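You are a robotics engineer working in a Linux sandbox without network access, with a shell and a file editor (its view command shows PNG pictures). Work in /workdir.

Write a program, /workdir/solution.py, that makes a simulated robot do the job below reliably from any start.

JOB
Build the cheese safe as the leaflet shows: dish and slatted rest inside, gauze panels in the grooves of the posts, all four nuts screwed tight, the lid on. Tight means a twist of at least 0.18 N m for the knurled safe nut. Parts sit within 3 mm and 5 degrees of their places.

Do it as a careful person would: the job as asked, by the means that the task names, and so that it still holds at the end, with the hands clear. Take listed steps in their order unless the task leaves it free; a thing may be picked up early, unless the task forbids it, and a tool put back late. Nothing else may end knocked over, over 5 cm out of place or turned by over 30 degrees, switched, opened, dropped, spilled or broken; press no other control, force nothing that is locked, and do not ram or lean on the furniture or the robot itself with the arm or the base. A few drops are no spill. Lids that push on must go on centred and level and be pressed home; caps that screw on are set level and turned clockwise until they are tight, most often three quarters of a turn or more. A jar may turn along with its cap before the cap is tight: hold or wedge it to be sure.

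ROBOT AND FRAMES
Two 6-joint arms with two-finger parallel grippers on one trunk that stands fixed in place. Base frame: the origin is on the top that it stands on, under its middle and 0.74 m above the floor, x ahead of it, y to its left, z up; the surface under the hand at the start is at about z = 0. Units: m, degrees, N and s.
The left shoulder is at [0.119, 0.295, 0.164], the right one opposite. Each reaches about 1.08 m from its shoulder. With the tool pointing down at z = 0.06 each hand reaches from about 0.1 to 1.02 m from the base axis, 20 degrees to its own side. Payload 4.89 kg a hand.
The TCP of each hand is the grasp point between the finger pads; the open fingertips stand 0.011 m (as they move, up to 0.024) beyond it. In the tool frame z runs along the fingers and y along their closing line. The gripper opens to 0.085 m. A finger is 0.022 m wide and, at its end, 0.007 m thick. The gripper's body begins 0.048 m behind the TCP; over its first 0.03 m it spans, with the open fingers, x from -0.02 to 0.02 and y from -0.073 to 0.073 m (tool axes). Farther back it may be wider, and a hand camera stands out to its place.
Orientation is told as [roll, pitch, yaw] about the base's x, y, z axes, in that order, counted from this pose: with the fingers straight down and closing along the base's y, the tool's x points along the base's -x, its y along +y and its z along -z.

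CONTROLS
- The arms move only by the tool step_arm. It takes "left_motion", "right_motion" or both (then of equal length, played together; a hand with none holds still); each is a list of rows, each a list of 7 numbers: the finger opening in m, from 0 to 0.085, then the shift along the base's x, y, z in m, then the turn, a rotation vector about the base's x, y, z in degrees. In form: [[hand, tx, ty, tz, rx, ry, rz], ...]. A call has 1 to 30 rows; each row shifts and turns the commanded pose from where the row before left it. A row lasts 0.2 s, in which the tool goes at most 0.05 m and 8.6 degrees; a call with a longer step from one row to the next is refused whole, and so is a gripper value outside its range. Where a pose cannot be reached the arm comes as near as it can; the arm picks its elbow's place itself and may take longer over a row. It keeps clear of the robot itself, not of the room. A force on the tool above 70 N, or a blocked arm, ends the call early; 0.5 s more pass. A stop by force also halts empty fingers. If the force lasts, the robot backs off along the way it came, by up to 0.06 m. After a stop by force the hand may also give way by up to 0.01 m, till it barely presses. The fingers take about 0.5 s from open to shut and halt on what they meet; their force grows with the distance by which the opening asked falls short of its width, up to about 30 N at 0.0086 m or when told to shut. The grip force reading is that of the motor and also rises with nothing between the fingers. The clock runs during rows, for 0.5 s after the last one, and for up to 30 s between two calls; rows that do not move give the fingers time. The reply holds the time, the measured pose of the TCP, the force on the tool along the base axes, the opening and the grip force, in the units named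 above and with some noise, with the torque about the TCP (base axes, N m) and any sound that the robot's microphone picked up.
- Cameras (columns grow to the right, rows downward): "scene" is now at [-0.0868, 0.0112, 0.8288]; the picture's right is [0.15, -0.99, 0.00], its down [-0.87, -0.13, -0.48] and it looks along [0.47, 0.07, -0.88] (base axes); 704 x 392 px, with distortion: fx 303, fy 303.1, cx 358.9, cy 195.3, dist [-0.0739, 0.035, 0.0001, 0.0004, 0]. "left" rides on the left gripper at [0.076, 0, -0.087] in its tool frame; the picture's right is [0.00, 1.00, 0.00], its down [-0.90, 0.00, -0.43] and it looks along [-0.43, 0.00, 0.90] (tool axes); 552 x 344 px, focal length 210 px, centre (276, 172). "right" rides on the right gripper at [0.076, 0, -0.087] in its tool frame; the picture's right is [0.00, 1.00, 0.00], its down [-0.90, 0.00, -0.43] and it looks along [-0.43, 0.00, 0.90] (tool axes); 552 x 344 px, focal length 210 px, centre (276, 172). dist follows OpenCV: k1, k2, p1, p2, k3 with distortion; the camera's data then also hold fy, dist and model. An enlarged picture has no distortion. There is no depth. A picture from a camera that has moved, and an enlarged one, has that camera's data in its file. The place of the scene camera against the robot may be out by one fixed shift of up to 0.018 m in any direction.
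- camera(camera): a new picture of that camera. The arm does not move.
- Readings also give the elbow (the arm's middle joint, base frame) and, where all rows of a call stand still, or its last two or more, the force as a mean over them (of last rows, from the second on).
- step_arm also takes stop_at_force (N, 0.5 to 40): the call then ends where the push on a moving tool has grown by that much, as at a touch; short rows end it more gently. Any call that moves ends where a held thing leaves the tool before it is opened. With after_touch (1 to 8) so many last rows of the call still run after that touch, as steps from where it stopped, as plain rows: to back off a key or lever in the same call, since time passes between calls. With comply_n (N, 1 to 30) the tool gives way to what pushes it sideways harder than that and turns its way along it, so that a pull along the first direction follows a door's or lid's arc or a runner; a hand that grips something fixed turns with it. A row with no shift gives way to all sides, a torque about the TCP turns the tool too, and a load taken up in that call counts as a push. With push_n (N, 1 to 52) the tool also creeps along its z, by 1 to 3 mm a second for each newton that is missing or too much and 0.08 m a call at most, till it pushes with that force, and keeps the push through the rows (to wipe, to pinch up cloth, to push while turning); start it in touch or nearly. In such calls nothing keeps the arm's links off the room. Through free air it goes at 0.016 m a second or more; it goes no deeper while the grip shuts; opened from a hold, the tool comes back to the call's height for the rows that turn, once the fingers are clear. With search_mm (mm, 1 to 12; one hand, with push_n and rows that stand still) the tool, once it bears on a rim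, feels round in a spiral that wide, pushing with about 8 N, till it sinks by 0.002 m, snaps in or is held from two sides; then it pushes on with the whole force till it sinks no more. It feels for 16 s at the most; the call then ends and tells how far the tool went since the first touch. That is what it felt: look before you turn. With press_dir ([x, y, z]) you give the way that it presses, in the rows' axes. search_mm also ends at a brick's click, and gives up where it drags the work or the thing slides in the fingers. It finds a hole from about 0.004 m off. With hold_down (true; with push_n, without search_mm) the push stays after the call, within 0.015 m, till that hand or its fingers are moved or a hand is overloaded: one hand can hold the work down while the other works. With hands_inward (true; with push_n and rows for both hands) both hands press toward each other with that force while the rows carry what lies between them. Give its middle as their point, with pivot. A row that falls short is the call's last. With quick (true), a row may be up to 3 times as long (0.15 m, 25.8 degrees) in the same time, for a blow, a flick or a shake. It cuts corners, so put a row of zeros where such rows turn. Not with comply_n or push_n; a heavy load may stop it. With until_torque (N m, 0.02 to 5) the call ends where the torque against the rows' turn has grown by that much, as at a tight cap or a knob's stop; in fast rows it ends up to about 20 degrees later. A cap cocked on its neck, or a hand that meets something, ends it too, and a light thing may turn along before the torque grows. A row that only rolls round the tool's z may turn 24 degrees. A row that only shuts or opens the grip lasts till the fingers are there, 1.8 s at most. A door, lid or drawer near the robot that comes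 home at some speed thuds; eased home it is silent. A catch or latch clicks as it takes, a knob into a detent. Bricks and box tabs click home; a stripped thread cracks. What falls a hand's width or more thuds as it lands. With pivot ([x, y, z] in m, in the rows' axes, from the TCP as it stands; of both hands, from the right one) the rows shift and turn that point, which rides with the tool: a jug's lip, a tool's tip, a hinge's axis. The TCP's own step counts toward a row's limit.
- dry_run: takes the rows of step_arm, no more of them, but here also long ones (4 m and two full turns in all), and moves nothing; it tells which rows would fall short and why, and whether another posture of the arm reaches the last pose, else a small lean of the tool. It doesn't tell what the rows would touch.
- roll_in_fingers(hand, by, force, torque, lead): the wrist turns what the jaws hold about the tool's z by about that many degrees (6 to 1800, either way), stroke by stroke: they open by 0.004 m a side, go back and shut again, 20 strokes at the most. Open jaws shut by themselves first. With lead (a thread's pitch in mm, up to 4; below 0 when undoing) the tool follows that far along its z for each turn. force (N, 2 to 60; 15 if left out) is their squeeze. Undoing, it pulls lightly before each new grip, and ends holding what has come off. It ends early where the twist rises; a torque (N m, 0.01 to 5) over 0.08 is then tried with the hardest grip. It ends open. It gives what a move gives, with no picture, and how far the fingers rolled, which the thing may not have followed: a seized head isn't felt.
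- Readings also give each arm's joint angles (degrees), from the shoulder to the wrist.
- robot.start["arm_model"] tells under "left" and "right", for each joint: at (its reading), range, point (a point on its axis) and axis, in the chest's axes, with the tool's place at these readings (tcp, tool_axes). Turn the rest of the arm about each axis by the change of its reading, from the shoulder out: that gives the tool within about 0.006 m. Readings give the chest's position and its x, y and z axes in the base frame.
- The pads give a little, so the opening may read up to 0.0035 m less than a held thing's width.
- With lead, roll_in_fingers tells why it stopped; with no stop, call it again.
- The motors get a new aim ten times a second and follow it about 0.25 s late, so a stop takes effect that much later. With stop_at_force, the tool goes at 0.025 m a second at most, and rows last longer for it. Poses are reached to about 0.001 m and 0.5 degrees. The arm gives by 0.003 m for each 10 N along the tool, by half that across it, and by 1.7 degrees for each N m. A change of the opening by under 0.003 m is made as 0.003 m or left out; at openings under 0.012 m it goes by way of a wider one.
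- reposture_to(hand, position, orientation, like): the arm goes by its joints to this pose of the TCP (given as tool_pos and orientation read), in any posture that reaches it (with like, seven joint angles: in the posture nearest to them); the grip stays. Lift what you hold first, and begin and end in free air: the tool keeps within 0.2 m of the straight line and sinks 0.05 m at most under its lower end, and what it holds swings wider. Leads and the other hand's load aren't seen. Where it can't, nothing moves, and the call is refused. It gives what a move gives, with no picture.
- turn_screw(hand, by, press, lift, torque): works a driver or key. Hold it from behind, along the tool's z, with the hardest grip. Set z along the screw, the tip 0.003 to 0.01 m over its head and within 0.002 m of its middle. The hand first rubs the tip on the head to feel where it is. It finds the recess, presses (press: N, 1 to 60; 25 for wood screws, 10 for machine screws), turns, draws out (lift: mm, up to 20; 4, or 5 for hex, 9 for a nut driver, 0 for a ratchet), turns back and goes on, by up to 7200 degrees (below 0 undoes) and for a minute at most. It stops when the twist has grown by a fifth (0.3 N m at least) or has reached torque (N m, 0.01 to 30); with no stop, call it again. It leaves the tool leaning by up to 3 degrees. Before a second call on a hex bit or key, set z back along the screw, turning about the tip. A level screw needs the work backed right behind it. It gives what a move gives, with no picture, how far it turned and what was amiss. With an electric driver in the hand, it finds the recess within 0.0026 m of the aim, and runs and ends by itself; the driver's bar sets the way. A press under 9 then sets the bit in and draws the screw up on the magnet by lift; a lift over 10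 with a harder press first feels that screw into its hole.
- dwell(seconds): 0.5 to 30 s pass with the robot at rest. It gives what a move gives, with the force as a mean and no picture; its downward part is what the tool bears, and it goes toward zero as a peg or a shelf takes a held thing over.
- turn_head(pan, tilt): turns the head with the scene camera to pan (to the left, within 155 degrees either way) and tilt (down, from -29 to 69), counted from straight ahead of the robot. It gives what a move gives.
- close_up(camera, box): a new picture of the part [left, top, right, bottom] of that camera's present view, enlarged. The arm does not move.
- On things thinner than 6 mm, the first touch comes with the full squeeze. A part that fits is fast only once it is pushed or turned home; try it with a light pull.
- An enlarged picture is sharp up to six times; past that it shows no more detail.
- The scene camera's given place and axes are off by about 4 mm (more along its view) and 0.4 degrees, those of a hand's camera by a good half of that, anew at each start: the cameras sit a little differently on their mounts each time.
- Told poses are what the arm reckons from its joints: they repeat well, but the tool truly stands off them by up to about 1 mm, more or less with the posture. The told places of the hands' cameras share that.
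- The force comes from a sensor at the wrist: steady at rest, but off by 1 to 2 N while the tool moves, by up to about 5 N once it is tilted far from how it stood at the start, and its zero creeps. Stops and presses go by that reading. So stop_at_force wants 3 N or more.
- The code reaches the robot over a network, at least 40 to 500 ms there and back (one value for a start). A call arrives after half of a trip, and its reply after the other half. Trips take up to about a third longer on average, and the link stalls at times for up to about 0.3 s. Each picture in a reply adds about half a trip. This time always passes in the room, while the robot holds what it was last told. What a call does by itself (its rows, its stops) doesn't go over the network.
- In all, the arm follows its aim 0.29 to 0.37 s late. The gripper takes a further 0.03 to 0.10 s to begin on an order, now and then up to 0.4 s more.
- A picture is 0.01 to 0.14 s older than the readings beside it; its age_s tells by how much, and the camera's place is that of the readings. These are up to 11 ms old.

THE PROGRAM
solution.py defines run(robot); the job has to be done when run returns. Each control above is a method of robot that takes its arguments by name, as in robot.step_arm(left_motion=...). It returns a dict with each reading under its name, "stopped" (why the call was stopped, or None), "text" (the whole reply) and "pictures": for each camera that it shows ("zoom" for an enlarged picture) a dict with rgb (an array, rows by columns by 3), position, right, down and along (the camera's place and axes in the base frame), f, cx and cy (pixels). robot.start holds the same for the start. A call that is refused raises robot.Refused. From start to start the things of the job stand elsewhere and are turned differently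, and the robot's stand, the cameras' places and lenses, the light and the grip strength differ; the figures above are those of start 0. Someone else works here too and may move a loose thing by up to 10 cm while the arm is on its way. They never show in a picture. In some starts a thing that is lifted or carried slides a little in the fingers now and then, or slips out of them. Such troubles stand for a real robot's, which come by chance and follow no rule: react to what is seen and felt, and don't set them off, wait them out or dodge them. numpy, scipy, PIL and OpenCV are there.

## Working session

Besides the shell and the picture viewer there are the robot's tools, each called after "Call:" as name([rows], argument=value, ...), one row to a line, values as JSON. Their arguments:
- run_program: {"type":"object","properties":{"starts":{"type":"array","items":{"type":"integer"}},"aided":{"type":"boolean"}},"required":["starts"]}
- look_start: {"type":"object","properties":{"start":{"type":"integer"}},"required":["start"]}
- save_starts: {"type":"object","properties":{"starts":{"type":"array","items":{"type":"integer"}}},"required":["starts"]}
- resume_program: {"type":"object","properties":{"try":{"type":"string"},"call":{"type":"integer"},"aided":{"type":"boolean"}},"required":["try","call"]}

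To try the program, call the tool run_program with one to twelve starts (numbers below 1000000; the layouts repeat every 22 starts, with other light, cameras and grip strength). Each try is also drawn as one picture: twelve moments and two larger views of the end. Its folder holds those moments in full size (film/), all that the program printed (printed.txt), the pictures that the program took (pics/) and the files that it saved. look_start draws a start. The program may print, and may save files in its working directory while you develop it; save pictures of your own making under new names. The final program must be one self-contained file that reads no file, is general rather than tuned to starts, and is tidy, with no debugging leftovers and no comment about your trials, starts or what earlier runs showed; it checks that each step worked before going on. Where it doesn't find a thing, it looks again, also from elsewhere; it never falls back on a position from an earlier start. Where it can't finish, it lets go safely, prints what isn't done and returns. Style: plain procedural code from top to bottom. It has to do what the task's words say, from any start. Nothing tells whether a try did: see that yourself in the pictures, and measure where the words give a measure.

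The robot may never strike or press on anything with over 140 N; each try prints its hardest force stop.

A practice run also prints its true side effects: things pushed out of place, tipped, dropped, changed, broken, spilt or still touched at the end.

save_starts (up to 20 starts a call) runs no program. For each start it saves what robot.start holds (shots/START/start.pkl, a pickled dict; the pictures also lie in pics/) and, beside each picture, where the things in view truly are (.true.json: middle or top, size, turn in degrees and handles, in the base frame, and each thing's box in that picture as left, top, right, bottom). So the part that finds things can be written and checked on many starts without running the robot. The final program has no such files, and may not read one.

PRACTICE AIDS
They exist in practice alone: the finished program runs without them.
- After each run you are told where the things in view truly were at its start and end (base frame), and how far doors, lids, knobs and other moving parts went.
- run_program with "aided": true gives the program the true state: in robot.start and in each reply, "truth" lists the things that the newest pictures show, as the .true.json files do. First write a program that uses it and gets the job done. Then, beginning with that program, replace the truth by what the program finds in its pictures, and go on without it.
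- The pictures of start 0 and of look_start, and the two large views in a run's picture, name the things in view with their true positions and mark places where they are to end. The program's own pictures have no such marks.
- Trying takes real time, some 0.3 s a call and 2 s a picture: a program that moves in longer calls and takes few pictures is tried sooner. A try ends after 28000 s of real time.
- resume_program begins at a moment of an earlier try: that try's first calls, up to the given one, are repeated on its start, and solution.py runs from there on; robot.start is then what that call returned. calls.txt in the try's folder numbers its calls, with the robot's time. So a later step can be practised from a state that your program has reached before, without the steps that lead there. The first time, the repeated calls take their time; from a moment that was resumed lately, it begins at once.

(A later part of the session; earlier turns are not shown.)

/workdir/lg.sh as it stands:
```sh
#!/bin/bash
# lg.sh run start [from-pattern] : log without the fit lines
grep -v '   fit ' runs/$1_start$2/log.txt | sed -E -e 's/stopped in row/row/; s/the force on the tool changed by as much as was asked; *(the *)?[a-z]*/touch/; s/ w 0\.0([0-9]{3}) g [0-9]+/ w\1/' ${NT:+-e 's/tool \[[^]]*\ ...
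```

```bash
cd /workdir && for s in 177 222 233; do echo "=== $s"; NT=1 W=170 ./lg.sh 036 $s MODE | grep -v -E 'option|kept|side view|held |entry|lined up|seated|STOP row' | head -70; done
```

```text
=== 177
 125.4 MODE False long
 127.0 plan long 0 cost 0.94 [-4.5 0.0 117.8 | 0.0 -15.0 0.0]
 139.4 at grasp long 0 [0.7 1.1 0.1 | 0.3 0.2 0.2] F [0.9, 0.0, 1.6] T [-0.05, 0.13, 0.06] w218
 140.7 closed F [0.9, -0.2, 1.5] T [-0.08, 0.15, 0.06] w059
 144.9 DROPPED long 0 [378.3 384.4 44.9 | 0.1 -0.1 90.1]
 144.9 TROUBLE dropped
 144.9 CHECKPOINT trouble long 0 call 61 wall 567 cpu 16
 160.4 spots []
 160.4 inspected long 0 2 [387.1 384.8 6.2 | -0.0 -0.0 90.1] 0.42 hunt [0.41 0.27 0.24]
 160.4 inspected long 0 2 [393.7 403.6 6.2 | 3.8 -3.7 -90.0] 0.28 hunt [0.41 0.27 0.24]
 160.4 inspected long 0 2 [390.1 347.3 67.6 | 5.9 -55.2 -94.7] 0.29 hunt [0.41 0.27 0.24]
 170.7 inspected long 0 2 [374.1 384.8 7.0 | 6.9 -0.1 90.2] 0.58 hunt [0.47 0.29 0.29]
 170.7 LOCATED long 0 [0.381 0.385 0.061] tilt 7 TRUE [([0.381, 0.385, 0.063], -90.0, 7)]
 176.1 plan long 0 cost 0.97 [-4.5 0.0 117.8 | 0.0 -15.0 0.0]
 185.2 at grasp long 0 [-0.0 0.4 0.1 | 0.4 -0.0 -0.1] F [0.8, 0.4, 1.0] T [-0.08, 0.1, 0.04] w218
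 186.5 closed F [0.4, 0.5, 0.6] T [-0.11, 0.01, 0.02] w059
 190.9 DROPPED long 0 [376.6 393.8 39.9 | 0.0 -0.2 90.1]
 190.9 TROUBLE dropped
 190.9 CHECKPOINT trouble long 0 call 87 wall 729 cpu 26
 206.2 spots []
 206.2 inspected long 0 2 [374.0 388.7 7.9 | 7.0 -0.1 90.0] 0.53 hunt [0.41 0.26 0.25]
 206.2 inspected long 0 2 [386.0 317.7 99.0 | -77.7 87.6 12.6] 0.27 hunt [0.41 0.26 0.25]
 206.2 inspected long 0 2 [388.2 370.5 38.5 | 3.1 -45.0 -92.0] 0.17 hunt [0.41 0.26 0.25]
 216.9 inspected long 0 2 [374.0 388.9 7.6 | 6.9 -0.1 90.1] 0.57 hunt [0.44 0.33 0.29]
 216.9 LOCATED long 0 [0.381 0.389 0.062] tilt 7 TRUE [([0.381, 0.389, 0.063], -90.0, 7)]
 222.1 plan long 0 cost 0.96 [-4.5 0.0 117.8 | 0.0 -15.0 0.0]
 231.5 at grasp long 0 [0.9 -0.4 0.7 | 0.1 -0.2 0.2] F [0.2, -0.2, 1.0] T [0.0, 0.02, 0.03] w218
 232.8 closed F [-0.7, -0.2, 1.7] T [0.05, -0.06, 0.1] w059
 235.7 Traceback (most recent call last):
TypeError: can't multiply sequence by non-int of type 'numpy.bool'
 235.7 CHECKPOINT failed call 112 wall 899 cpu 36
=== 222
 126.3 MODE True short
 127.9 plan post 4 cost 0.94 [-0.0 -4.2 117.5 | 0.0 15.0 -90.0]
 138.2 at grasp post 4 [-0.3 0.3 -0.0 | 0.2 -0.1 0.1] F [0.4, -0.2, 0.7] T [0.05, 0.03, 0.01] w400
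 139.6 closed F [0.0, -0.3, 0.9] T [0.07, -0.03, 0.0] w240
 184.6 placed post 4 [0.4 0.1 -0.3 | 0.0 0.0 -0.4] 0.71
 184.6 CHECKPOINT post 4 done call 80 wall 811 cpu 14
 186.9 plan post 5 cost 1.53 [-8.3 0.0 117.6 | 0.0 -28.0 0.0]
 200.6 at grasp post 5 [-0.2 -0.1 -0.0 | 0.0 0.0 -0.1] F [0.5, -1.3, 1.0] T [0.12, 0.07, 0.04] w405
 202.0 closed F [0.4, -1.2, 1.7] T [0.09, 0.08, 0.05] w240
 247.5 placed post 5 [-0.3 -0.4 -0.4 | -0.0 0.1 -0.1] 0.60
 247.5 CHECKPOINT post 5 done call 113 wall 1180 cpu 17
 249.9 plan short 2 cost 0.23 [0.0 0.0 116.4 | 0.0 0.0 0.0]
 261.9 at grasp short 2 [0.1 -0.3 0.2 | 0.4 0.0 -0.2] F [1.3, -0.3, 0.5] T [0.06, 0.19, 0.02] w225
 263.4 closed F [1.3, -0.9, 0.5] T [0.12, 0.2, 0.02] w060
 268.0 DROPPED short 2 [307.0 413.1 66.4 | -0.0 -0.0 90.0]
 268.0 TROUBLE dropped
 268.0 CHECKPOINT trouble short 2 call 122 wall 1274 cpu 19
 283.9 spots []
 283.9 inspected short 2 2 [306.5 416.3 8.8 | 6.9 -0.0 -90.1] 0.52 hunt [0.42 0.27 0.25]
 283.9 inspected short 2 2 [289.8 489.2 36.3 | 6.6 -60.6 84.1] 0.23 hunt [0.42 0.27 0.25]
 283.9 inspected short 2 2 [293.3 402.7 20.6 | 0.8 -3.4 89.7] 0.29 hunt [0.42 0.27 0.25]
 301.7 inspected short 2 2 [306.2 416.4 9.1 | 6.8 0.1 -90.2] 0.57 hunt [0.43 0.3  0.28]
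 301.7 LOCATED short 2 [0.3   0.416 0.063] tilt 7 TRUE [([0.299, 0.416, 0.063], -90.0, 7)]
 309.2 plan short 2 cost 0.86 [4.5 -0.0 117.8 | 0.0 -15.0 180.0]
 318.8 at grasp short 2 [-0.3 -0.2 0.0 | 0.2 -0.1 -0.0] F [1.6, -1.2, 0.3] T [0.18, 0.23, 0.1] w220
 320.1 closed F [1.1, -0.9, 0.5] T [0.15, 0.22, 0.1] w060
 337.7 corner [ 0.4  0.6 -0. ] post [-0.6  0.3  0. ] 0.55 end 1.0
 351.1 swung True [0.1 0.3 104.1 | -0.0 -0.1 0.3] F [1.1, -1.3, -0.6] T [0.17, 0.29, 0.05] w060
 353.8 in grooves True [0.5 -0.3 91.1 | -0.0 -0.1 -0.2] F [1.3, -1.0, -0.2] T [0.14, 0.21, 0.06] w060
 365.2 placed short 2 [0.1 0.1 1.1 | -0.0 0.0 0.4] 0.66
 365.2 CHECKPOINT short 2 done call 168 wall 1758 cpu 38
 375.1 inspected dish 2 [562.0 372.5 9.3 | 0.0 0.0 149.7] 0.81 hunt [0.82 0.33 0.25]
 382.5 plan dish cost 0.34 [0.0 0.0 30.6 | 0.0 0.0 -140.0]
 394.4 at grasp dish [0.2 0.3 0.5 | -0.1 0.3 0.1] F [0.8, -0.2, -0.2] T [0.04, 0.12, 0.01] w580
 396.4 closed F [0.7, -0.6, -0.2] T [0.1, 0.11, 0.01] w415
 402.8 DROPPED dish [540.6 317.1 204.9 | 0.1 0.1 141.9]
 402.8 TROUBLE dropped
 402.8 CHECKPOINT trouble dish call 183 wall 1906 cpu 48
 417.4 spots []
 417.4 inspected dish 2 [555.1 333.1 3.8 | -0.0 0.0 -116.9] 0.42 hunt [0.71 0.39 0.38]
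 417.4 inspected dish 2 [610.7 386.6 27.4 | 180.0 79.7 -0.1] 0.09 hunt [0.71 0.39 0.38]
 417.4 inspected dish 2 [436.4 365.5 32.0 | 180.0 84.7 89.6] 0.14 hunt [0.71 0.39 0.38]
 430.4 inspected dish 2 [556.1 335.0 3.3 | 0.0 8.2 -105.1] 0.38 hunt [0.68 0.36 0.3 ]
 442.2 spots []
 442.2 inspected dish 2 [555.0 332.6 4.7 | 0.0 0.0 -98.4] 0.44 hunt [0.74 0.47 0.45]
 442.2 inspected dish 2 [610.0 439.8 28.5 | 180.0 78.0 -0.4] 0.15 hunt [0.74 0.47 0.45]
 442.2 inspected dish 2 [611.0 406.8 24.8 | 180.0 76.4 1.2] 0.13 hunt [0.74 0.47 0.45]
 455.2 inspected dish 2 [555.7 332.7 4.5 | 0.0 0.0 -77.6] 0.38 hunt [0.7  0.33 0.27]
 467.2 spots []
 467.2 inspected dish 2 [633.1 94.4 25.8 | 0.0 49.5 -0.1] 0.07 hunt [0.41 0.4  0.37]
 467.2 inspected dish 2 [633.4 177.7 25.5 | 0.0 49.4 -0.1] 0.08 hunt [0.41 0.4  0.37]
 467.2 inspected dish 2 [424.9 53.9 67.9 | 0.0 67.1 -93.2] 0.23 hunt [0.41 0.4  0.37]
 482.1 spots []
 482.1 inspected dish 2 [391.9 633.0 28.6 | 180.0 72.7 89.9] 0.14 hunt [0.51 0.49 0.49]
 482.1 inspected dish 2 [416.4 632.6 29.4 | -180.0 72.7 90.2] 0.14 hunt [0.51 0.49 0.49]
 482.1 inspected dish 2 [385.3 593.7 12.5 | -0.0 56.2 89.7] 0.17 hunt [0.51 0.49 0.49]
 496.0 spots []
 496.0 inspected dish 2 [235.2 343.1 24.6 | 0.0 80.7 90.4] 0.16 hunt [0.6  0.57 0.56]
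 496.0 inspected dish 2 [218.7 328.5 24.2 | -0.0 83.8 89.8] 0.17 hunt [0.6  0.57 0.56]
 496.0 inspected dish 2 [260.9 363.5 30.7 | 180.0 79.5 93.4] 0.21 hunt [0.6  0.57 0.56]
 508.9 spots []
 508.9 inspected dish 2 [233.9 -22.0 16.8 | -0.0 62.7 -90.3] 0.20 hunt [0.48 0.46 0.41]
 508.9 inspected dish 2 [336.4 7.5 124.7 | -180.0 56.6 -90.1] 0.29 hunt [0.48 0.46 0.41]
 508.9 inspected dish 2 [299.3 209.5 18.8 | 0.0 84.8 -180.0] 0.11 hunt [0.48 0.46 0.41]
 522.9 spots []
 522.9 inspected dish 2 [245.2 596.1 20.3 | 0.0 72.3 89.5] 0.25 hunt [0.5  0.49 0.49]
 522.9 inspected dish 2 [324.9 639.2 22.0 | 0.0 88.6 -90.6] 0.18 hunt [0.5  0.49 0.49]
 522.9 inspected dish 2 [239.3 639.6 22.4 | -0.0 88.3 -90.6] 0.12 hunt [0.5  0.49 0.49]
 538.8 spots []
 538.8 inspected dish 2 [385.0 -59.8 36.9 | -180.0 74.6 -90.1] 0.15 hunt [0.55 0.54 0.54]
=== 233
 128.1 MODE False short
 129.6 plan short 2 cost 0.16 [0.0 0.0 116.4 | 0.0 0.0 0.0]
 139.7 at grasp short 2 [-0.8 -0.4 0.0 | 0.1 0.1 -0.1] F [0.0, -0.1, 0.7] T [0.02, 0.01, 0.0] w221
 140.9 closed F [-0.2, -0.2, 0.8] T [0.06, 0.1, 0.02] w060
 145.3 DROPPED short 2 [309.0 416.9 109.7 | -0.5 -0.1 89.5]
 145.3 TROUBLE dropped
 145.3 CHECKPOINT trouble short 2 call 61 wall 604 cpu 15
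 159.4 spots []
 159.4 inspected short 2 2 [309.1 419.2 20.6 | -0.0 0.0 89.3] 0.67 hunt [0.47 0.28 0.24]
 159.4 inspected short 2 2 [312.2 516.3 51.6 | -5.4 -71.4 94.5] 0.37 hunt [0.47 0.28 0.24]
 159.4 inspected short 2 2 [310.4 508.0 25.6 | -0.2 6.3 89.6] 0.28 hunt [0.47 0.28 0.24]
 170.1 inspected short 2 2 [309.1 419.2 20.1 | -0.0 0.0 89.3] 0.67 hunt [0.51 0.29 0.24]
 170.1 LOCATED short 2 [0.309 0.419 0.075] tilt 0 TRUE [([0.309, 0.419, 0.075], -90.0, 0)]
 176.3 plan short 2 cost 0.16 [0.0 0.0 116.4 | 0.0 0.0 0.0]
 187.1 at grasp short 2 [0.0 -0.3 -0.7 | 0.4 -0.1 0.2] F [0.2, -0.7, 1.1] T [0.11, 0.03, 0.01] w221
 188.3 closed F [0.1, -0.7, 1.4] T [0.09, 0.09, -0.01] w060
 192.7 DROPPED short 2 [303.4 416.7 83.6 | -0.6 0.3 89.9]
 192.7 TROUBLE dropped
 192.7 CHECKPOINT trouble short 2 call 89 wall 763 cpu 27
 208.3 spots []
 208.3 inspected short 2 2 [307.7 418.6 18.8 | 49.4 0.0 -90.2] 0.63 hunt [0.5  0.31 0.28]
 208.3 inspected short 2 2 [312.9 419.3 19.8 | 89.8 -1.2 -96.1] 0.23 hunt [0.5  0.31 0.28]
 208.3 inspected short 2 2 [297.8 418.4 28.8 | 50.4 -0.3 -90.2] 0.41 hunt [0.5  0.31 0.28]
 220.6 inspected short 2 2 [307.7 418.2 18.0 | 49.6 -0.1 -90.2] 0.64 hunt [0.49 0.18 0.18]
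 220.6 LOCATED short 2 [0.266 0.418 0.053] tilt 50 TRUE [([0.266, 0.418, 0.054], -90.0, 49)]
 264.1 spots []
 264.1 inspected short 2 2 [307.3 418.7 19.6 | -49.5 0.1 89.8] 0.62 hunt [0.43 0.32 0.29]
 264.1 inspected short 2 2 [300.2 420.7 37.4 | 89.5 -5.1 -83.7] 0.37 hunt [0.43 0.32 0.29]
 264.1 inspected short 2 2 [243.2 375.6 1.6 | 6.0 13.5 -173.4] 0.29 hunt [0.43 0.32 0.29]
 276.3 inspected short 2 2 [307.2 418.5 18.8 | 49.3 -0.2 -90.1] 0.57 hunt [0.49 0.32 0.2 ]
 276.3 LOCATED short 2 [0.266 0.419 0.054] tilt 49 TRUE [([0.266, 0.418, 0.054], -90.0, 49)]
 312.1 STUCK short 2 [307.2 418.5 18.8 | 49.3 -0.2 -90.1]
 312.1 CHECKPOINT stuck short 2 call 164 wall 1212 cpu 67
 315.8 plan short 3 cost 1.21 [-9.0 0.0 117.9 | 0.0 -28.0 0.0]
 325.9 at grasp short 3 [-0.6 0.4 -0.7 | 0.2 -0.0 -0.0] F [0.5, 0.2, 1.7] T [-0.14, 0.08, 0.04] w221
 327.1 closed F [0.3, 0.2, 1.8] T [-0.15, 0.06, 0.03] w060
 332.2 DROPPED short 3 [305.4 548.3 156.2 | -0.2 -0.2 89.6]
 332.2 TROUBLE dropped
 332.2 CHECKPOINT trouble short 3 call 175 wall 1307 cpu 69
 348.2 spots []
 348.2 inspected short 3 2 [304.9 544.5 9.3 | -6.6 0.0 -90.4] 0.53 hunt [0.38 0.2  0.18]
 348.2 inspected short 3 2 [314.1 539.3 11.5 | 3.0 33.7 -89.9] 0.28 hunt [0.38 0.2  0.18]
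 348.2 inspected short 3 2 [263.6 567.8 13.6 | 30.8 -26.3 74.8] 0.30 hunt [0.38 0.2  0.18]
 361.0 inspected short 3 2 [304.5 544.8 7.6 | 6.8 0.0 89.4] 0.64 hunt [0.38 0.22 0.2 ]
 361.0 LOCATED short 3 [0.311 0.545 0.062] tilt 7 TRUE [([0.311, 0.544, 0.063], -90.0, 7)]
 368.0 plan short 3 cost 0.25 [0.0 0.0 116.4 | 0.0 0.0 0.0]
 378.0 at grasp short 3 [0.2 -0.2 0.4 | -0.3 0.2 0.1] F [0.9, -1.0, 0.3] T [0.13, 0.13, -0.02] w221
 379.3 closed F [0.6, -0.4, 0.5] T [0.05, 0.06, 0.0] w060
 384.5 DROPPED short 3 [304.8 545.4 147.6 | 7.1 0.1 89.0]
 384.5 TROUBLE dropped
 384.5 CHECKPOINT trouble short 3 call 201 wall 1577 cpu 85
 400.6 spots []
 400.6 inspected short 3 2 [306.9 549.6 8.1 | 5.9 -0.3 88.6] 0.50 hunt [0.37 0.22 0.18]
 400.6 inspected short 3 2 [262.6 580.9 13.2 | -30.5 20.9 -103.0] 0.22 hunt [0.37 0.22 0.18]
 400.6 inspected short 3 2 [173.9 456.9 28.3 | 4.6 0.3 -166.5] 0.33 hunt [0.37 0.22 0.18]
 413.0 inspected short 3 2 [305.4 549.3 8.1 | 6.8 0.1 88.8] 0.61 hunt [0.36 0.18 0.17]
 413.0 LOCATED short 3 [0.312 0.549 0.062] tilt 7 TRUE [([0.312, 0.549, 0.063], -91.0, 7)]
 420.3 plan short 3 cost 0.25 [0.0 0.0 116.4 | 0.0 0.0 0.0]
 430.6 at grasp short 3 [-0.0 0.1 0.7 | -0.1 0.2 0.2] F [0.9, -1.4, -0.2] T [0.18, 0.13, -0.02] w221
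 431.8 closed F [1.1, -1.3, 0.1] T [0.18, 0.03, 0.02] w060
 434.7 Traceback (most recent call last):
TypeError: can't multiply sequence by non-int of type 'numpy.bool'
 434.7 CHECKPOINT failed call 226 wall 1832 cpu 100
```

```bash
cd /workdir && NT=1 W=190 ./lg.sh 036 222 "DROPPED dish" | grep -v -E 'kept|side view|held |entry|lined up|seated|STOP row' | sed -n 1,60p; NT=1 W=190 ./lg.sh 036 222 "DROPPED dish" | grep -E 'LOST|LOCATED|GAVE'; ls runs/036_start222 | head -80
```

```text
 402.8 DROPPED dish [540.6 317.1 204.9 | 0.1 0.1 141.9]
 402.8 TROUBLE dropped
 402.8 CHECKPOINT trouble dish call 183 wall 1906 cpu 48
 417.4 spots []
 417.4 option [556.3 335.0 3.2 | -3.4 -7.9 86.2] 0.39 gap 1.5
 417.4 option [554.9 332.4 23.1 | 174.9 -7.0 86.2] 0.36 gap 2.5
 417.4 inspected dish 2 [555.1 333.1 3.8 | -0.0 0.0 -116.9] 0.42 hunt [0.71 0.39 0.38]
 417.4 option [610.7 386.6 27.4 | 171.5 79.6 -8.7] 0.09 gap 4.9
 417.4 option [591.1 386.5 23.3 | -8.6 79.5 -8.6] 0.04 gap 4.3
 417.4 inspected dish 2 [610.7 386.6 27.4 | 180.0 79.7 -0.1] 0.09 hunt [0.71 0.39 0.38]
 417.4 option [436.4 365.5 32.0 | -99.8 -57.0 -172.2] 0.14 gap 3.2
 417.4 option [436.5 345.1 30.5 | 84.7 -57.2 -175.6] 0.07 gap 3.0
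 417.4 inspected dish 2 [436.4 365.5 32.0 | 180.0 84.7 89.6] 0.14 hunt [0.71 0.39 0.38]
 430.4 option [556.1 335.0 3.3 | -1.7 8.0 -117.1] 0.38 gap 1.6
 430.4 option [557.6 332.4 2.5 | 7.2 -5.0 -78.6] 0.25 gap 0.6
 430.4 option [555.1 333.0 23.5 | -175.5 -0.5 -78.3] 0.23 gap 3.6
 430.4 inspected dish 2 [556.1 335.0 3.3 | 0.0 8.2 -105.1] 0.38 hunt [0.68 0.36 0.3 ]
 442.2 spots []
 442.2 option [555.3 334.7 4.3 | -5.3 -5.3 127.2] 0.46 gap 2.7
 442.2 option [554.9 332.0 24.5 | 173.2 -5.3 127.2] 0.45 gap 3.9
 442.2 inspected dish 2 [555.0 332.6 4.7 | 0.0 0.0 -98.4] 0.44 hunt [0.74 0.47 0.45]
 442.2 option [610.0 439.8 28.5 | -135.5 -73.0 133.8] 0.15 gap 6.1
 442.2 option [590.3 440.4 26.4 | 42.5 -72.5 135.3] 0.06 gap 8.0
 442.2 inspected dish 2 [610.0 439.8 28.5 | 180.0 78.0 -0.4] 0.15 hunt [0.74 0.47 0.45]
 442.2 option [611.0 406.8 24.8 | -167.4 76.1 14.2] 0.13 gap 1.9
 442.2 option [592.2 405.8 20.1 | 12.2 75.0 13.2] 0.06 gap 2.0
 442.2 inspected dish 2 [611.0 406.8 24.8 | 180.0 76.4 1.2] 0.13 hunt [0.74 0.47 0.45]
 455.2 option [555.5 333.9 4.2 | -1.5 4.0 -98.4] 0.36 gap 3.3
 455.2 option [558.3 335.5 3.8 | -0.4 -16.9 46.9] 0.31 gap 0.1
 455.2 option [554.3 332.0 24.3 | 176.9 -12.8 46.8] 0.29 gap 3.0
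 455.2 inspected dish 2 [555.7 332.7 4.5 | 0.0 0.0 -77.6] 0.38 hunt [0.7  0.33 0.27]
 467.2 spots []
 467.2 option [633.1 94.4 25.8 | 13.9 -48.0 161.5] 0.07 gap 5.8
 467.2 option [648.7 93.7 37.9 | -166.3 -49.0 161.2] 0.04 gap 4.9
 467.2 inspected dish 2 [633.1 94.4 25.8 | 0.0 49.5 -0.1] 0.07 hunt [0.41 0.4  0.37]
 467.2 option [633.4 177.7 25.5 | -41.0 -30.4 -120.2] 0.08 gap 5.3
 467.2 option [648.3 177.6 37.9 | 137.4 -31.5 -119.0] 0.05 gap 5.3
 467.2 inspected dish 2 [633.4 177.7 25.5 | 0.0 49.4 -0.1] 0.08 hunt [0.41 0.4  0.37]
 467.2 option [424.9 53.9 67.9 | 51.2 -51.7 29.1] 0.23 gap -10.1
 467.2 option [425.4 37.2 73.9 | -124.1 -51.7 28.9] 0.20 gap -10.5
 467.2 inspected dish 2 [424.9 53.9 67.9 | 0.0 67.1 -93.2] 0.23 hunt [0.41 0.4  0.37]
 482.1 spots []
 482.1 option [391.9 633.0 28.6 | 137.7 66.3 45.1] 0.14 gap 1.3
 482.1 option [391.2 614.0 23.1 | -41.5 66.0 45.7] 0.07 gap 0.9
 482.1 inspected dish 2 [391.9 633.0 28.6 | 180.0 72.7 89.9] 0.14 hunt [0.51 0.49 0.49]
 482.1 option [416.4 632.6 29.4 | -171.5 72.5 99.1] 0.14 gap 1.5
 482.1 option [417.0 613.3 25.1 | 8.6 72.0 98.9] 0.06 gap 1.9
 482.1 inspected dish 2 [416.4 632.6 29.4 | -180.0 72.7 90.2] 0.14 hunt [0.51 0.49 0.49]
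 482.1 option [385.3 593.7 12.5 | 7.2 -55.9 -98.9] 0.17 gap -9.1
 482.1 option [383.0 606.9 28.3 | -172.9 -56.6 -99.1] 0.12 gap -3.8
 482.1 inspected dish 2 [385.3 593.7 12.5 | -0.0 56.2 89.7] 0.17 hunt [0.51 0.49 0.49]
 496.0 spots []
 496.0 option [236.0 363.2 28.3 | -125.4 -68.4 -146.8] 0.16 gap -3.0
 496.0 option [235.2 343.1 24.6 | 62.0 -69.8 -153.0] 0.16 gap -1.8
 496.0 inspected dish 2 [235.2 343.1 24.6 | 0.0 80.7 90.4] 0.16 hunt [0.6  0.57 0.56]
 496.0 option [218.7 328.5 24.2 | 50.1 80.3 140.3] 0.17 gap 2.8
 496.0 option [216.0 346.2 27.1 | -150.4 76.2 124.1] 0.06 gap 2.9
 496.0 inspected dish 2 [218.7 328.5 24.2 | -0.0 83.8 89.8] 0.17 hunt [0.6  0.57 0.56]
 496.0 option [260.9 363.5 30.7 | -115.4 -64.8 -153.3] 0.21 gap 1.3
 496.0 option [262.4 344.2 27.0 | 64.3 -64.7 -153.0] 0.12 gap 1.2
 613.6 LOST dish [0.541 0.317 0.214] tilt -1 TRUE [([0.556, 0.334, 0.013], -26.0, 169)]
 613.6 GAVE UP dish the dish was not found
calls.txt
cp_100.pkl
cp_113.pkl
cp_122.pkl
cp_157.pkl
cp_168.pkl
cp_183.pkl
cp_278.pkl
cp_49.pkl
cp_67.pkl
cp_80.pkl
film
film.png
k_001_short2.pkl
k_002_short2.pkl
k_003_short2.pkl
k_004_short2.pkl
k_005_stuck.pkl
k_006_dish.pkl
k_007_dish.pkl
k_008_dish.pkl
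k_009_dish.pkl
k_010_dish.pkl
k_011_dish.pkl
k_012_dish.pkl
k_013_dish.pkl
k_014_dish.pkl
k_015_dish.pkl
k_016_dish.pkl
k_017_dish.pkl
k_018_dish.pkl
k_019_dish.pkl
k_020_dish.pkl
k_021_dish.pkl
log.txt
pics
printed.txt
solution.py
```

```bash
cd /workdir && for s in 234 236 238 240; do echo "=== $s"; NT=1 W=150 ./lg.sh 036 $s MODE | grep -E 'MODE|DROPPED|LOCATED|LOST|STUCK|GAVE|FAKE|scoop|TROUBLE|Error|LEEWAY| plan ' | grep -v 'TROUBLE dropped' | head -40; done
```

```text
=== 234
 130.7 MODE False long
 132.2 plan long 0 cost 0.93 [-4.5 0.0 117.8 | 0.0 -15.0 0.0]
 150.7 DROPPED long 0 [372.3 478.5 56.9 | 2.1 -0.3 89.8]
 176.5 LOCATED long 0 [0.41  0.485 0.059] tilt 43 TRUE [([0.409, 0.484, 0.058], -90.0, 42)]
 232.9 LOCATED long 0 [0.452 0.485 0.06 ] tilt 1 TRUE [([0.446, 0.485, 0.063], -90.0, 7)]
 240.1 plan long 0 cost 0.93 [-4.5 0.0 117.8 | 0.0 -15.0 0.0]
 258.3 DROPPED long 0 [374.7 494.0 162.4 | 1.9 -0.1 89.5]
 286.4 LOCATED long 0 [0.386 0.476 0.06 ] tilt 18 TRUE [([0.388, 0.477, 0.06], -90.0, 21)]
 293.9 plan long 0 cost 1.54 [-9.0 0.0 117.9 | 0.0 -28.0 0.0]
 313.9 TROUBLE the fingers did not get hold of the long 0
 366.1 LOCATED long 0 [0.38  0.486 0.062] tilt 7 TRUE [([0.38, 0.485, 0.063], -89.0, 7)]
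 372.9 plan long 0 cost 0.97 [-4.5 0.0 117.8 | 0.0 -15.0 0.0]
 392.3 TROUBLE the fingers did not get hold of the long 0
 431.2 LOCATED long 0 [0.384 0.486 0.064] tilt 13 TRUE [([0.379, 0.486, 0.063], -89.0, 7)]
 437.9 plan long 0 cost 1.73 [4.5 -0.0 117.8 | 0.0 -15.0 180.0]
 441.2 TROUBLE the long 0 is not where it was
 502.3 LOCATED long 0 [0.389 0.477 0.061] tilt 11 TRUE [([0.39, 0.477, 0.062], -89.0, 11)]
 508.7 plan long 0 cost 2.09 [-10.2 0.0 120.1 | 0.0 -28.0 0.0]
 528.5 TROUBLE the fingers did not get hold of the long 0
 650.4 LOCATED long 0 [0.379 0.486 0.063] tilt 7 TRUE [([0.38, 0.486, 0.063], -89.0, 7)]
 657.4 plan long 0 cost 1.71 [5.2 -0.0 120.3 | 0.0 -15.0 180.0]
 676.4 TROUBLE the fingers did not get hold of the long 0
 725.7 LOCATED long 0 [0.38  0.481 0.065] tilt 3 TRUE [([0.379, 0.486, 0.063], -89.0, 7)]
 725.7 FAKE DONE long
=== 236
 116.3 MODE False long
 117.7 plan long 1 cost 0.94 [-4.5 0.0 117.8 | 0.0 -15.0 0.0]
 135.0 DROPPED long 1 [490.1 337.4 128.1 | 2.3 -0.0 89.7]
 328.1 LOST long 1 [0.492 0.337 0.183] tilt -1 TRUE [([0.484, 0.337, 0.063], -90.0, 7)]
 328.1 GAVE UP long the long 1 was not found
 334.8 plan rest cost 0.32 [0.0 0.0 57.3 | 0.0 0.0 0.0]
 351.3 DROPPED rest [638.3 377.7 153.3 | 0.0 -0.3 81.9]
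 378.1 LOCATED rest [0.635 0.384 0.029] tilt 0 TRUE [([0.635, 0.384, 0.03], -89.0, 0)]
 378.1 FAKE DONE rest
 401.9 plan nut 2 cost 1.57 [-0.9 5.3 30.7 | -0.0 15.0 100.0]
 417.9 DROPPED nut 2 [379.2 -278.5 133.7 | -0.1 2.3 -88.3]
 446.9 LOCATED nut 2 [ 0.374 -0.309  0.039] tilt 0 TRUE [([0.374, -0.308, 0.039], 118.0, 0)]
 446.9 FAKE DONE nut
 477.9 LOCATED dish 10 [0.624 0.193 0.014] tilt 13 TRUE [([0.624, 0.193, 0.014], -49.0, 14)]
 484.5 plan dish 10 cost 0.68 [0.0 0.0 30.6 | 0.0 0.0 80.0]
TypeError: can't multiply sequence by non-int of type 'numpy.bool'
=== 238
 132.2 MODE False short
 133.9 plan short 2 cost 0.22 [0.0 0.0 116.4 | 0.0 0.0 0.0]
 152.7 DROPPED short 2 [386.5 304.1 136.6 | -0.1 0.1 52.9]
 180.6 LOCATED short 2 [0.346 0.339 0.023] tilt 90 TRUE [([0.346, 0.338, 0.023], -101.0, 90)]
 238.2 LOCATED short 2 [0.346 0.339 0.023] tilt 90 TRUE [([0.346, 0.338, 0.023], -101.0, 90)]
 276.7 STUCK short 2 [292.5 349.9 22.5 | 89.7 -0.5 78.5]
 281.8 plan short 3 cost 0.16 [0.0 0.0 116.4 | 0.0 0.0 0.0]
 299.2 DROPPED short 3 [359.6 507.4 47.9 | -0.3 -0.1 89.9]
 333.1 LOCATED short 3 [0.357 0.504 0.063] tilt 2 TRUE [([0.357, 0.504, 0.063], -90.0, 2)]
 340.9 plan short 3 cost 0.20 [0.0 0.0 116.4 | 0.0 0.0 0.0]
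 356.7 DROPPED short 3 [360.1 507.0 44.1 | -0.3 0.1 89.6]
 389.8 LOCATED short 3 [0.355 0.505 0.062] tilt 0 TRUE [([0.355, 0.504, 0.063], -90.0, 0)]
 397.3 plan short 3 cost 0.16 [0.0 0.0 116.4 | 0.0 0.0 180.0]
TypeError: can't multiply sequence by non-int of type 'numpy.bool'
=== 240
 131.2 MODE False long
 133.0 plan long 0 cost 0.93 [-4.5 0.0 117.8 | 0.0 -15.0 0.0]
 152.9 DROPPED long 0 [367.5 388.7 141.1 | -0.4 -0.2 90.5]
 181.5 LOCATED long 0 [0.409 0.387 0.058] tilt 43 TRUE [([0.409, 0.387, 0.058], -90.0, 42)]
 241.4 LOCATED long 0 [0.409 0.388 0.058] tilt 43 TRUE [([0.409, 0.387, 0.058], -90.0, 42)]
 285.2 STUCK long 0 [372.1 387.4 18.6 | 43.1 0.1 90.2]
 289.4 plan long 1 cost 1.30 [-4.5 0.0 117.8 | 0.0 -15.0 0.0]
 294.0 TROUBLE the long 1 is not where it was
 352.2 LOCATED long 1 [0.418 0.388 0.068] tilt 43 TRUE [([0.409, 0.387, 0.058], -90.0, 42)]
 359.5 plan long 1 cost 1.75 [-4.5 0.0 117.8 | 0.0 -15.0 0.0]
 364.1 TROUBLE the long 1 is not where it was
 395.6 LOCATED long 1 [0.409 0.388 0.058] tilt 43 TRUE [([0.409, 0.387, 0.058], -90.0, 42)]
 403.1 plan long 1 cost 2.47 [-13.0 0.0 116.4 | 0.0 -40.0 0.0]
 409.4 TROUBLE the long 1 is not where it was
 441.9 LOCATED long 1 [0.409 0.387 0.059] tilt 43 TRUE [([0.409, 0.387, 0.058], -90.0, 42)]
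 449.6 plan long 1 cost 2.82 [14.6 -0.0 118.4 | 0.0 -40.0 180.0]
 453.8 TROUBLE the long 1 is not where it was
 486.0 LOCATED long 1 [0.409 0.388 0.059] tilt 43 TRUE [([0.409, 0.387, 0.058], -90.0, 42)]
 492.9 plan long 1 cost 3.12 [4.5 -0.0 117.8 | 0.0 -15.0 180.0]
 497.2 TROUBLE the long 1 is not where it was
 528.3 LOCATED long 1 [0.409 0.388 0.058] tilt 43 TRUE [([0.409, 0.387, 0.058], -90.0, 42)]
 535.3 plan long 1 cost 3.12 [5.2 -0.0 120.3 | 0.0 -15.0 180.0]
 539.6 TROUBLE the long 1 is not where it was
 571.2 LOCATED long 1 [0.409 0.388 0.059] tilt 43 TRUE [([0.409, 0.387, 0.058], -90.0, 42)]
 578.1 plan long 1 cost 3.27 [-16.2 0.0 120.3 | 0.0 -40.0 0.0]
 582.3 TROUBLE the long 1 is not where it was
 614.7 LOCATED long 1 [0.409 0.388 0.059] tilt 43 TRUE [([0.409, 0.387, 0.058], -90.0, 42)]
 622.1 plan long 1 cost 2.10 [-5.2 0.0 120.3 | 0.0 -15.0 0.0]
 626.4 TROUBLE the long 1 is not where it was
 658.2 LOCATED long 1 [0.409 0.388 0.058] tilt 43 TRUE [([0.409, 0.387, 0.058], -90.0, 42)]
 665.7 plan long 1 cost 2.82 [-4.5 0.0 117.8 | 0.0 -15.0 0.0]
 670.0 TROUBLE the long 1 is not where it was
 702.4 LOCATED long 1 [0.409 0.388 0.059] tilt 43 TRUE [([0.409, 0.387, 0.058], -90.0, 42)]
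 702.4 FAKE DONE long
```

```bash
cd /workdir && W=190 ./lg.sh 036 236 "DROPPED long" | sed -n 1,42p; cat t30.py; cat dev.py | head -80
```

```text
 135.0 DROPPED long 1 [490.1 337.4 128.1 | 2.3 -0.0 89.7]
 135.0 TROUBLE dropped
 135.0 CHECKPOINT trouble long 1 call 61 wall 536 cpu 14
 148.4 spots []
 148.4 kept k_001_long1.pkl
 148.4 option [477.7 367.6 136.7 | -179.4 -28.5 -90.8] 0.33 gap -6.5
 148.4 inspected long 1 2 [478.1 315.6 40.9 | 0.6 -28.5 -90.8] 0.33 hunt [0.51 0.49 0.47]
 148.4 option [486.6 356.1 10.6 | 4.4 0.1 -89.9] 0.27 gap -2.7
 148.4 inspected long 1 2 [486.6 356.1 10.6 | 4.4 0.1 -89.9] 0.27 hunt [0.51 0.49 0.47]
 148.4 option [478.7 330.5 12.0 | 0.3 -2.5 -90.2] 0.27 gap -1.8
 148.4 inspected long 1 2 [478.4 332.3 12.1 | 0.0 -0.0 -90.1] 0.24 hunt [0.51 0.49 0.47]
 158.6 kept k_002_long1.pkl
 158.6 option [485.7 313.9 42.7 | 6.4 -30.7 -93.1] 0.26 gap -5.5
 158.6 option [482.9 307.5 28.1 | -4.3 36.9 87.2] 0.27 gap -23.2
 158.6 inspected long 1 2 [482.9 307.5 28.1 | -4.3 36.9 87.2] 0.27 hunt [0.55 0.45 0.43]
 167.7 spots []
 167.7 kept k_003_long1.pkl
 167.7 option [476.9 395.7 85.4 | -33.4 74.0 -123.0] 0.30 gap -5.9
 167.7 inspected long 1 2 [476.9 395.7 85.4 | -33.4 74.0 -123.0] 0.30 hunt [0.49 0.48 0.45]
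 167.7 option [473.7 420.7 85.8 | -30.9 78.0 -120.2] 0.27 gap -6.9
 167.7 inspected long 1 2 [473.7 420.7 85.8 | -30.9 78.0 -120.2] 0.27 hunt [0.49 0.48 0.45]
 167.7 option [480.1 336.8 128.2 | 172.7 7.5 -91.7] 0.35 gap 2.2
 167.7 inspected long 1 2 [466.8 351.4 21.0 | -7.3 7.5 -91.7] 0.35 hunt [0.49 0.48 0.45]
 177.4 kept k_004_long1.pkl
 177.4 option [477.8 349.4 17.9 | 0.1 6.9 -90.1] 0.30 gap -0.8
 177.4 option [484.6 299.5 29.9 | -6.2 38.5 85.9] 0.21 gap -23.4
 177.4 inspected long 1 2 [477.8 349.4 17.9 | 0.1 6.9 -90.1] 0.30 hunt [0.52 0.47 0.44]
 186.2 kept k_005_long1.pkl
 186.2 option [477.0 394.3 84.0 | -4.9 74.3 -94.9] 0.22 gap -6.8
 186.2 option [486.3 303.4 36.3 | -6.7 34.6 86.4] 0.24 gap -12.3
 186.2 inspected long 1 2 [486.3 303.4 36.3 | -6.7 34.6 86.4] 0.24 hunt [0.55 0.44 0.44]
 196.2 spots []
 196.2 kept k_006_long1.pkl
 196.2 option [464.8 322.9 21.0 | 2.4 5.3 86.8] 0.25 gap 5.5
 196.2 inspected long 1 2 [464.8 322.9 21.0 | 2.4 5.3 86.8] 0.25 hunt [0.29 0.24 0.18]
 196.2 option [448.9 343.4 5.2 | 22.0 -5.2 93.4] 0.18 gap -6.4
 196.2 inspected long 1 2 [448.9 343.4 5.2 | 22.0 -5.2 93.4] 0.18 hunt [0.29 0.24 0.18]
 196.2 option [451.8 262.6 75.7 | -51.4 52.1 44.1] 0.31 gap -3.3
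 196.2 inspected long 1 2 [451.8 262.6 75.7 | -51.4 52.1 44.1] 0.31 hunt [0.29 0.24 0.18]
 205.7 kept k_007_long1.pkl
 205.7 option [441.5 261.8 70.3 | -49.8 41.6 37.1] 0.13 gap -5.1
 205.7 option [485.2 381.4 71.0 | 20.2 64.8 -71.9] 0.28 gap -7.3
import sys,glob
from dev import *
from core import *
ims=[]
for s in (177,179,222,234,235,236,238,239,240):
    fs=[f for f in sorted(glob.glob(f'runs/035_start{s}/k_*')) if 'stuck' not in f]
    f=fs[-1]; P=lk(f)
    im=P[0]['rgb'][:,:,::-1].copy(); cv2.putText(im,f[14:17]+f[19:23],(3,14),0,.5,(255,255,255)); ims.append(im)
cv2.imwrite('v/a.png',grid(ims,3))
import json,cv2,numpy as np,glob,os
def load(path):
    path=path.replace('.png','')
    d=json.load(open(path+'.json'))
    d={k:(np.array(v) if isinstance(v,list) else v) for k,v in d.items()}
    d['rgb']=cv2.imread(path+'.png')[:,:,::-1].copy()
    return d
def back(pic,uv,z):
    uv=np.atleast_2d(np.array(uv,float))
    r=pic['along']+((uv[:,:1]-pic['cx'])*pic['right']+(uv[:,1:]-pic['cy'])*pic['down'])/pic['f']
    return pic['position']+r*((z-pic['position'][2])/r[:,2:])
def proj(pic,P):
    d=np.asarray(P,float)-pic['position']; z=d@pic['along']
    return np.stack([pic['cx']+pic['f']*(d@pic['right'])/z, pic['cy']+pic['f']*(d@pic['down'])/z],-1)
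def rect(pic,c,ex,ey,w,h,res,grid=None):
    """picture on the plane through c spanned by ex (right), ey (down); w,h,res,grid in mm"""
    X,Y=np.meshgrid(np.arange(-w/2,w/2,res),np.arange(-h/2,h/2,res))
    P=np.array(c)+X[...,None]*1e-3*np.array(ex)+Y[...,None]*1e-3*np.array(ey)
    uv=proj(pic,P).astype(np.float32)-0.5
    im=cv2.remap(pic['rgb'][:,:,::-1],uv[...,0],uv[...,1],cv2.INTER_CUBIC)
    if grid:
        H,W=im.shape[:2]
        for k in range(-int(w/2/grid),int(w/2/grid)+1):
            x=int(round((k*grid+w/2)/res)); 
            for y in range(-int(h/2/grid),int(h/2/grid)+1): cv2.circle(im,(x,int(round((y*grid+h/2)/res))),1,(255,255,0) if (k%5 or y%5) else (0,0,255),-1)
    return im
import core,pickle
def setup(start=0):
    class Rb: pass
    r=Rb(); r.start=pickle.load(open('/workdir/shots/0/start.pkl','rb')); core.begin(r)
def lpic(path,hand,width=0.085,tool=None):
    d=load(path); p=core.as_picture(hand,d); p['tool']=p['told']@core.inverse(core.CAMERA) if tool is None else tool; p['width']=width; p['rgb']=d['rgb']; return p
def truth(s):
    T={}
    for ss in (s%22,s%22+22):
      for c in ('scene','left','right'):
        try: L=json.load(open(f'/workdir/shots/{ss}/pics/000_{c}.true.json'))['things']
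        except: continue
        for t in L:
            if t['centre'] not in [u['centre'] for u in T.get(t['name'],[])]: T.setdefault(t['name'],[]).append(t)
    return T
def draw(pic,items,scale=2,im=None):
    if im is None:
        im=np.clip(np.exp(pic['log'])-8,0,255).astype(np.uint8)[:,:,::-1]
        im=cv2.resize(im,None,fx=scale,fy=scale,interpolation=cv2.INTER_CUBIC)
    for k,(kind,T) in enumerate(items):
        P,_=core.edges_in_view(kind,T,pic,core.solids_of([]))
        for u in (core.project(pic,P)+0.5)*scale-0.5: 
            x,y=int(round(u[0])),int(round(u[1])); im[y,x]=[(255,255,0),(255,0,255),(0,255,0),(0,0,255)][k%4]
            if scale>=2: im[y,x+1]=im[y,x]
    return im
def grid(ims,cols):
    h=max(i.shape[0] for i in ims);w=max(i.shape[1] for i in ims); rows=(len(ims)+cols-1)//cols
    M=np.zeros((rows*h,cols*w,3),np.uint8)
    for k,i in enumerate(ims): M[k//cols*h:k//cols*h+i.shape[0],k%cols*w:k%cols*w+i.shape[1]]=i
    return M
def rect2(pic,T,c,ex,ey,w,h,res,grid=10):
    """rectified view on a plane given in the part's frame (mm), with a grid"""
    X,Y=np.meshgrid(np.arange(-w/2,w/2,res),np.arange(-h/2,h/2,res))
    P=core.apply(T,np.array(c)*1e-3+X[...,None]*1e-3*np.array(ex)+Y[...,None]*1e-3*np.array(ey))
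    uv=core.project(pic,P).astype(np.float32)
    im=cv2.remap(np.ascontiguousarray(pic['rgb'][:,:,::-1]),uv[...,0],uv[...,1],cv2.INTER_CUBIC)
    for k in range(-int(w/2/grid),int(w/2/grid)+1):
        for y in range(-int(h/2/grid),int(h/2/grid)+1): cv2.circle(im,(int(round((k*grid+w/2)/res)),int(round((y*grid+h/2)/res))),1,(255,255,0) if (k%5 or y%5) else (0,0,255),-1)
    return im
def prof(pic,T,a,b,along=(0,0,0),n=3):
    """edge positions (mm along a->b) in the part's frame"""
    a,b=np.array(a)*1e-3,np.array(b)*1e-3; L=np.linalg.norm(b-a); t=np.arange(0,L,0.0001)
    c=0
    for k in np.linspace(-1,1,9):
        P=core.apply(T,a+t[:,None]*(b-a)/L+k*np.array(along)*1e-3); c=c+core.sample(core.blurred(pic,0.8),core.project(pic,P)[None])[0]/9
    g=np.linalg.norm(np.gradient(c,axis=0),axis=1)*10
    i=[k for k in range(3,len(g)-3) if g[k]==g[max(0,k-5):k+6].max()]
    i=sorted(sorted(i,key=lambda k:-g[k])[:n]); ax=np.argmax(np.abs(b-a))
    return [(round(float((a+t[k]*(b-a)/L)[ax]*1e3),1),round(float(g[k]),2)) for k in i]
KIND={'cheese safe base':'base','grooved safe post':'post','long gauze panel':'long','short gauze panel':'short','little vinegar dish':'dish','slatted cheese rest':'rest','safe top frame':'frame','cheese safe lid':'lid','knurled safe nut':'nut'}
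def tposes(s):
    out=[]
    for n,L in truth(s).items():
        if n in KIND:
```

```bash
cd /workdir && W=200 ./lg.sh 036 234 "366.1" | sed -n 1,40p;  grep -A3 -E '^ *3(7[2-9]|8[0-9]|9[0-2])\.' runs/036_start234/log.txt | grep fit
```

```text
 366.1 kept k_010_long0.pkl
 366.1 option [387.4 453.7 3.3 | 2.6 0.5 -88.5] 0.20 gap -3.9
 366.1 option [373.5 485.8 116.5 | 172.9 0.3 91.4] 0.46 gap -0.2
 366.1 inspected long 0 2 [386.9 485.5 8.3 | -7.1 0.3 91.4] 0.46 hunt [0.43 0.29 0.28]
 366.1 LOCATED long 0 [0.38  0.486 0.062] tilt 7 TRUE [([0.38, 0.485, 0.063], -89.0, 7)]
 372.9 plan long 0 cost 0.97 [-4.5 0.0 117.8 | 0.0 -15.0 0.0]
 382.8 at grasp long 0 [0.5 0.5 0.6 | 0.2 -0.2 -0.1] tool [372.2 481.2 124.4 | -7.4 -14.6 93.7] F [0.6, -0.1, 0.0] T [0.02, 0.11, 0.0] w216
 388.7 closed tool [372.6 481.3 125.1 | -7.7 -14.6 93.9] F [3.0, -0.6, 0.0] T [0.03, -0.2, 0.08] w132
 392.3 TROUBLE the fingers did not get hold of the long 0
 392.3 CHECKPOINT trouble long 0 call 189 wall 1627 cpu 88
 407.9 spots []
 407.9 kept k_011_long0.pkl
 407.9 option [369.8 485.5 121.6 | -165.7 3.6 -87.1] 0.31 gap 4.3
 407.9 inspected long 0 2 [396.5 493.4 16.2 | 14.3 3.6 -87.1] 0.31 hunt [0.45 0.4  0.39]
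 407.9 option [399.4 475.0 6.3 | 14.2 1.0 -87.7] 0.35 gap -1.8
 407.9 inspected long 0 2 [399.4 475.0 6.3 | 14.2 1.0 -87.7] 0.35 hunt [0.45 0.4  0.39]
 407.9 option [368.8 412.7 108.8 | 159.8 -53.2 105.2] 0.23 gap -21.4
 407.9 inspected long 0 2 [383.5 501.6 47.6 | -20.2 -53.2 105.2] 0.23 hunt [0.45 0.4  0.39]
 420.1 kept k_012_long0.pkl
 420.1 option [398.2 472.6 7.6 | 13.6 0.4 -88.5] 0.34 gap 0.3
 420.1 option [395.6 488.4 15.3 | 13.3 1.3 -88.4] 0.39 gap 6.7
 420.1 inspected long 0 2 [398.2 472.6 7.6 | 13.6 0.4 -88.5] 0.34 hunt [0.46 0.44 0.4 ]
 431.2 kept k_013_long0.pkl
 431.2 option [396.4 485.7 10.6 | 13.0 -0.2 -88.7] 0.47 gap 3.0
 431.2 option [386.3 471.6 29.0 | -12.3 32.9 83.1] 0.26 gap -17.4
 431.2 inspected long 0 2 [396.4 485.7 10.6 | 13.0 -0.2 -88.7] 0.47 hunt [0.5  0.47 0.4 ]
 431.2 LOCATED long 0 [0.384 0.486 0.064] tilt 13 TRUE [([0.379, 0.486, 0.063], -89.0, 7)]
 437.9 plan long 0 cost 1.73 [4.5 -0.0 117.8 | 0.0 -15.0 180.0]
 441.2 TROUBLE the long 0 is not where it was
 441.2 CHECKPOINT trouble long 0 call 216 wall 1821 cpu 108
 457.4 spots []
 457.4 kept k_014_long0.pkl
 457.4 option [372.7 486.7 132.1 | 175.0 0.9 91.7] 0.31 gap 6.1
 457.4 inspected long 0 2 [382.2 485.2 23.5 | -5.0 0.9 91.7] 0.31 hunt [0.45 0.42 0.38]
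 457.4 option [396.3 480.8 -6.8 | 14.0 -3.8 -88.9] 0.32 gap -12.5
 457.4 inspected long 0 2 [396.3 480.8 -6.8 | 14.0 -3.8 -88.9] 0.32 hunt [0.45 0.42 0.38]
 457.4 option [379.2 561.6 67.7 | 34.8 65.0 -55.0] 0.30 gap -10.8
 457.4 inspected long 0 2 [379.2 561.6 67.7 | 34.8 65.0 -55.0] 0.30 hunt [0.45 0.42 0.38]
 469.8 kept k_015_long0.pkl
 469.8 option [396.1 478.6 -13.7 | 13.3 -3.2 -88.5] 0.35 gap -18.5
 377.1    fit long [386.8 485.6 8.2 | -7.0 0.4 91.7] share 0.61 0.69 0.53 166 colour 0.66 zoom 1.3
 400.2    fit safe [410.0 148.8 0.9 | 0.0 0.0 89.6] share 0.67 0.74 0.60 399 colour 1.00 zoom 1.3
```

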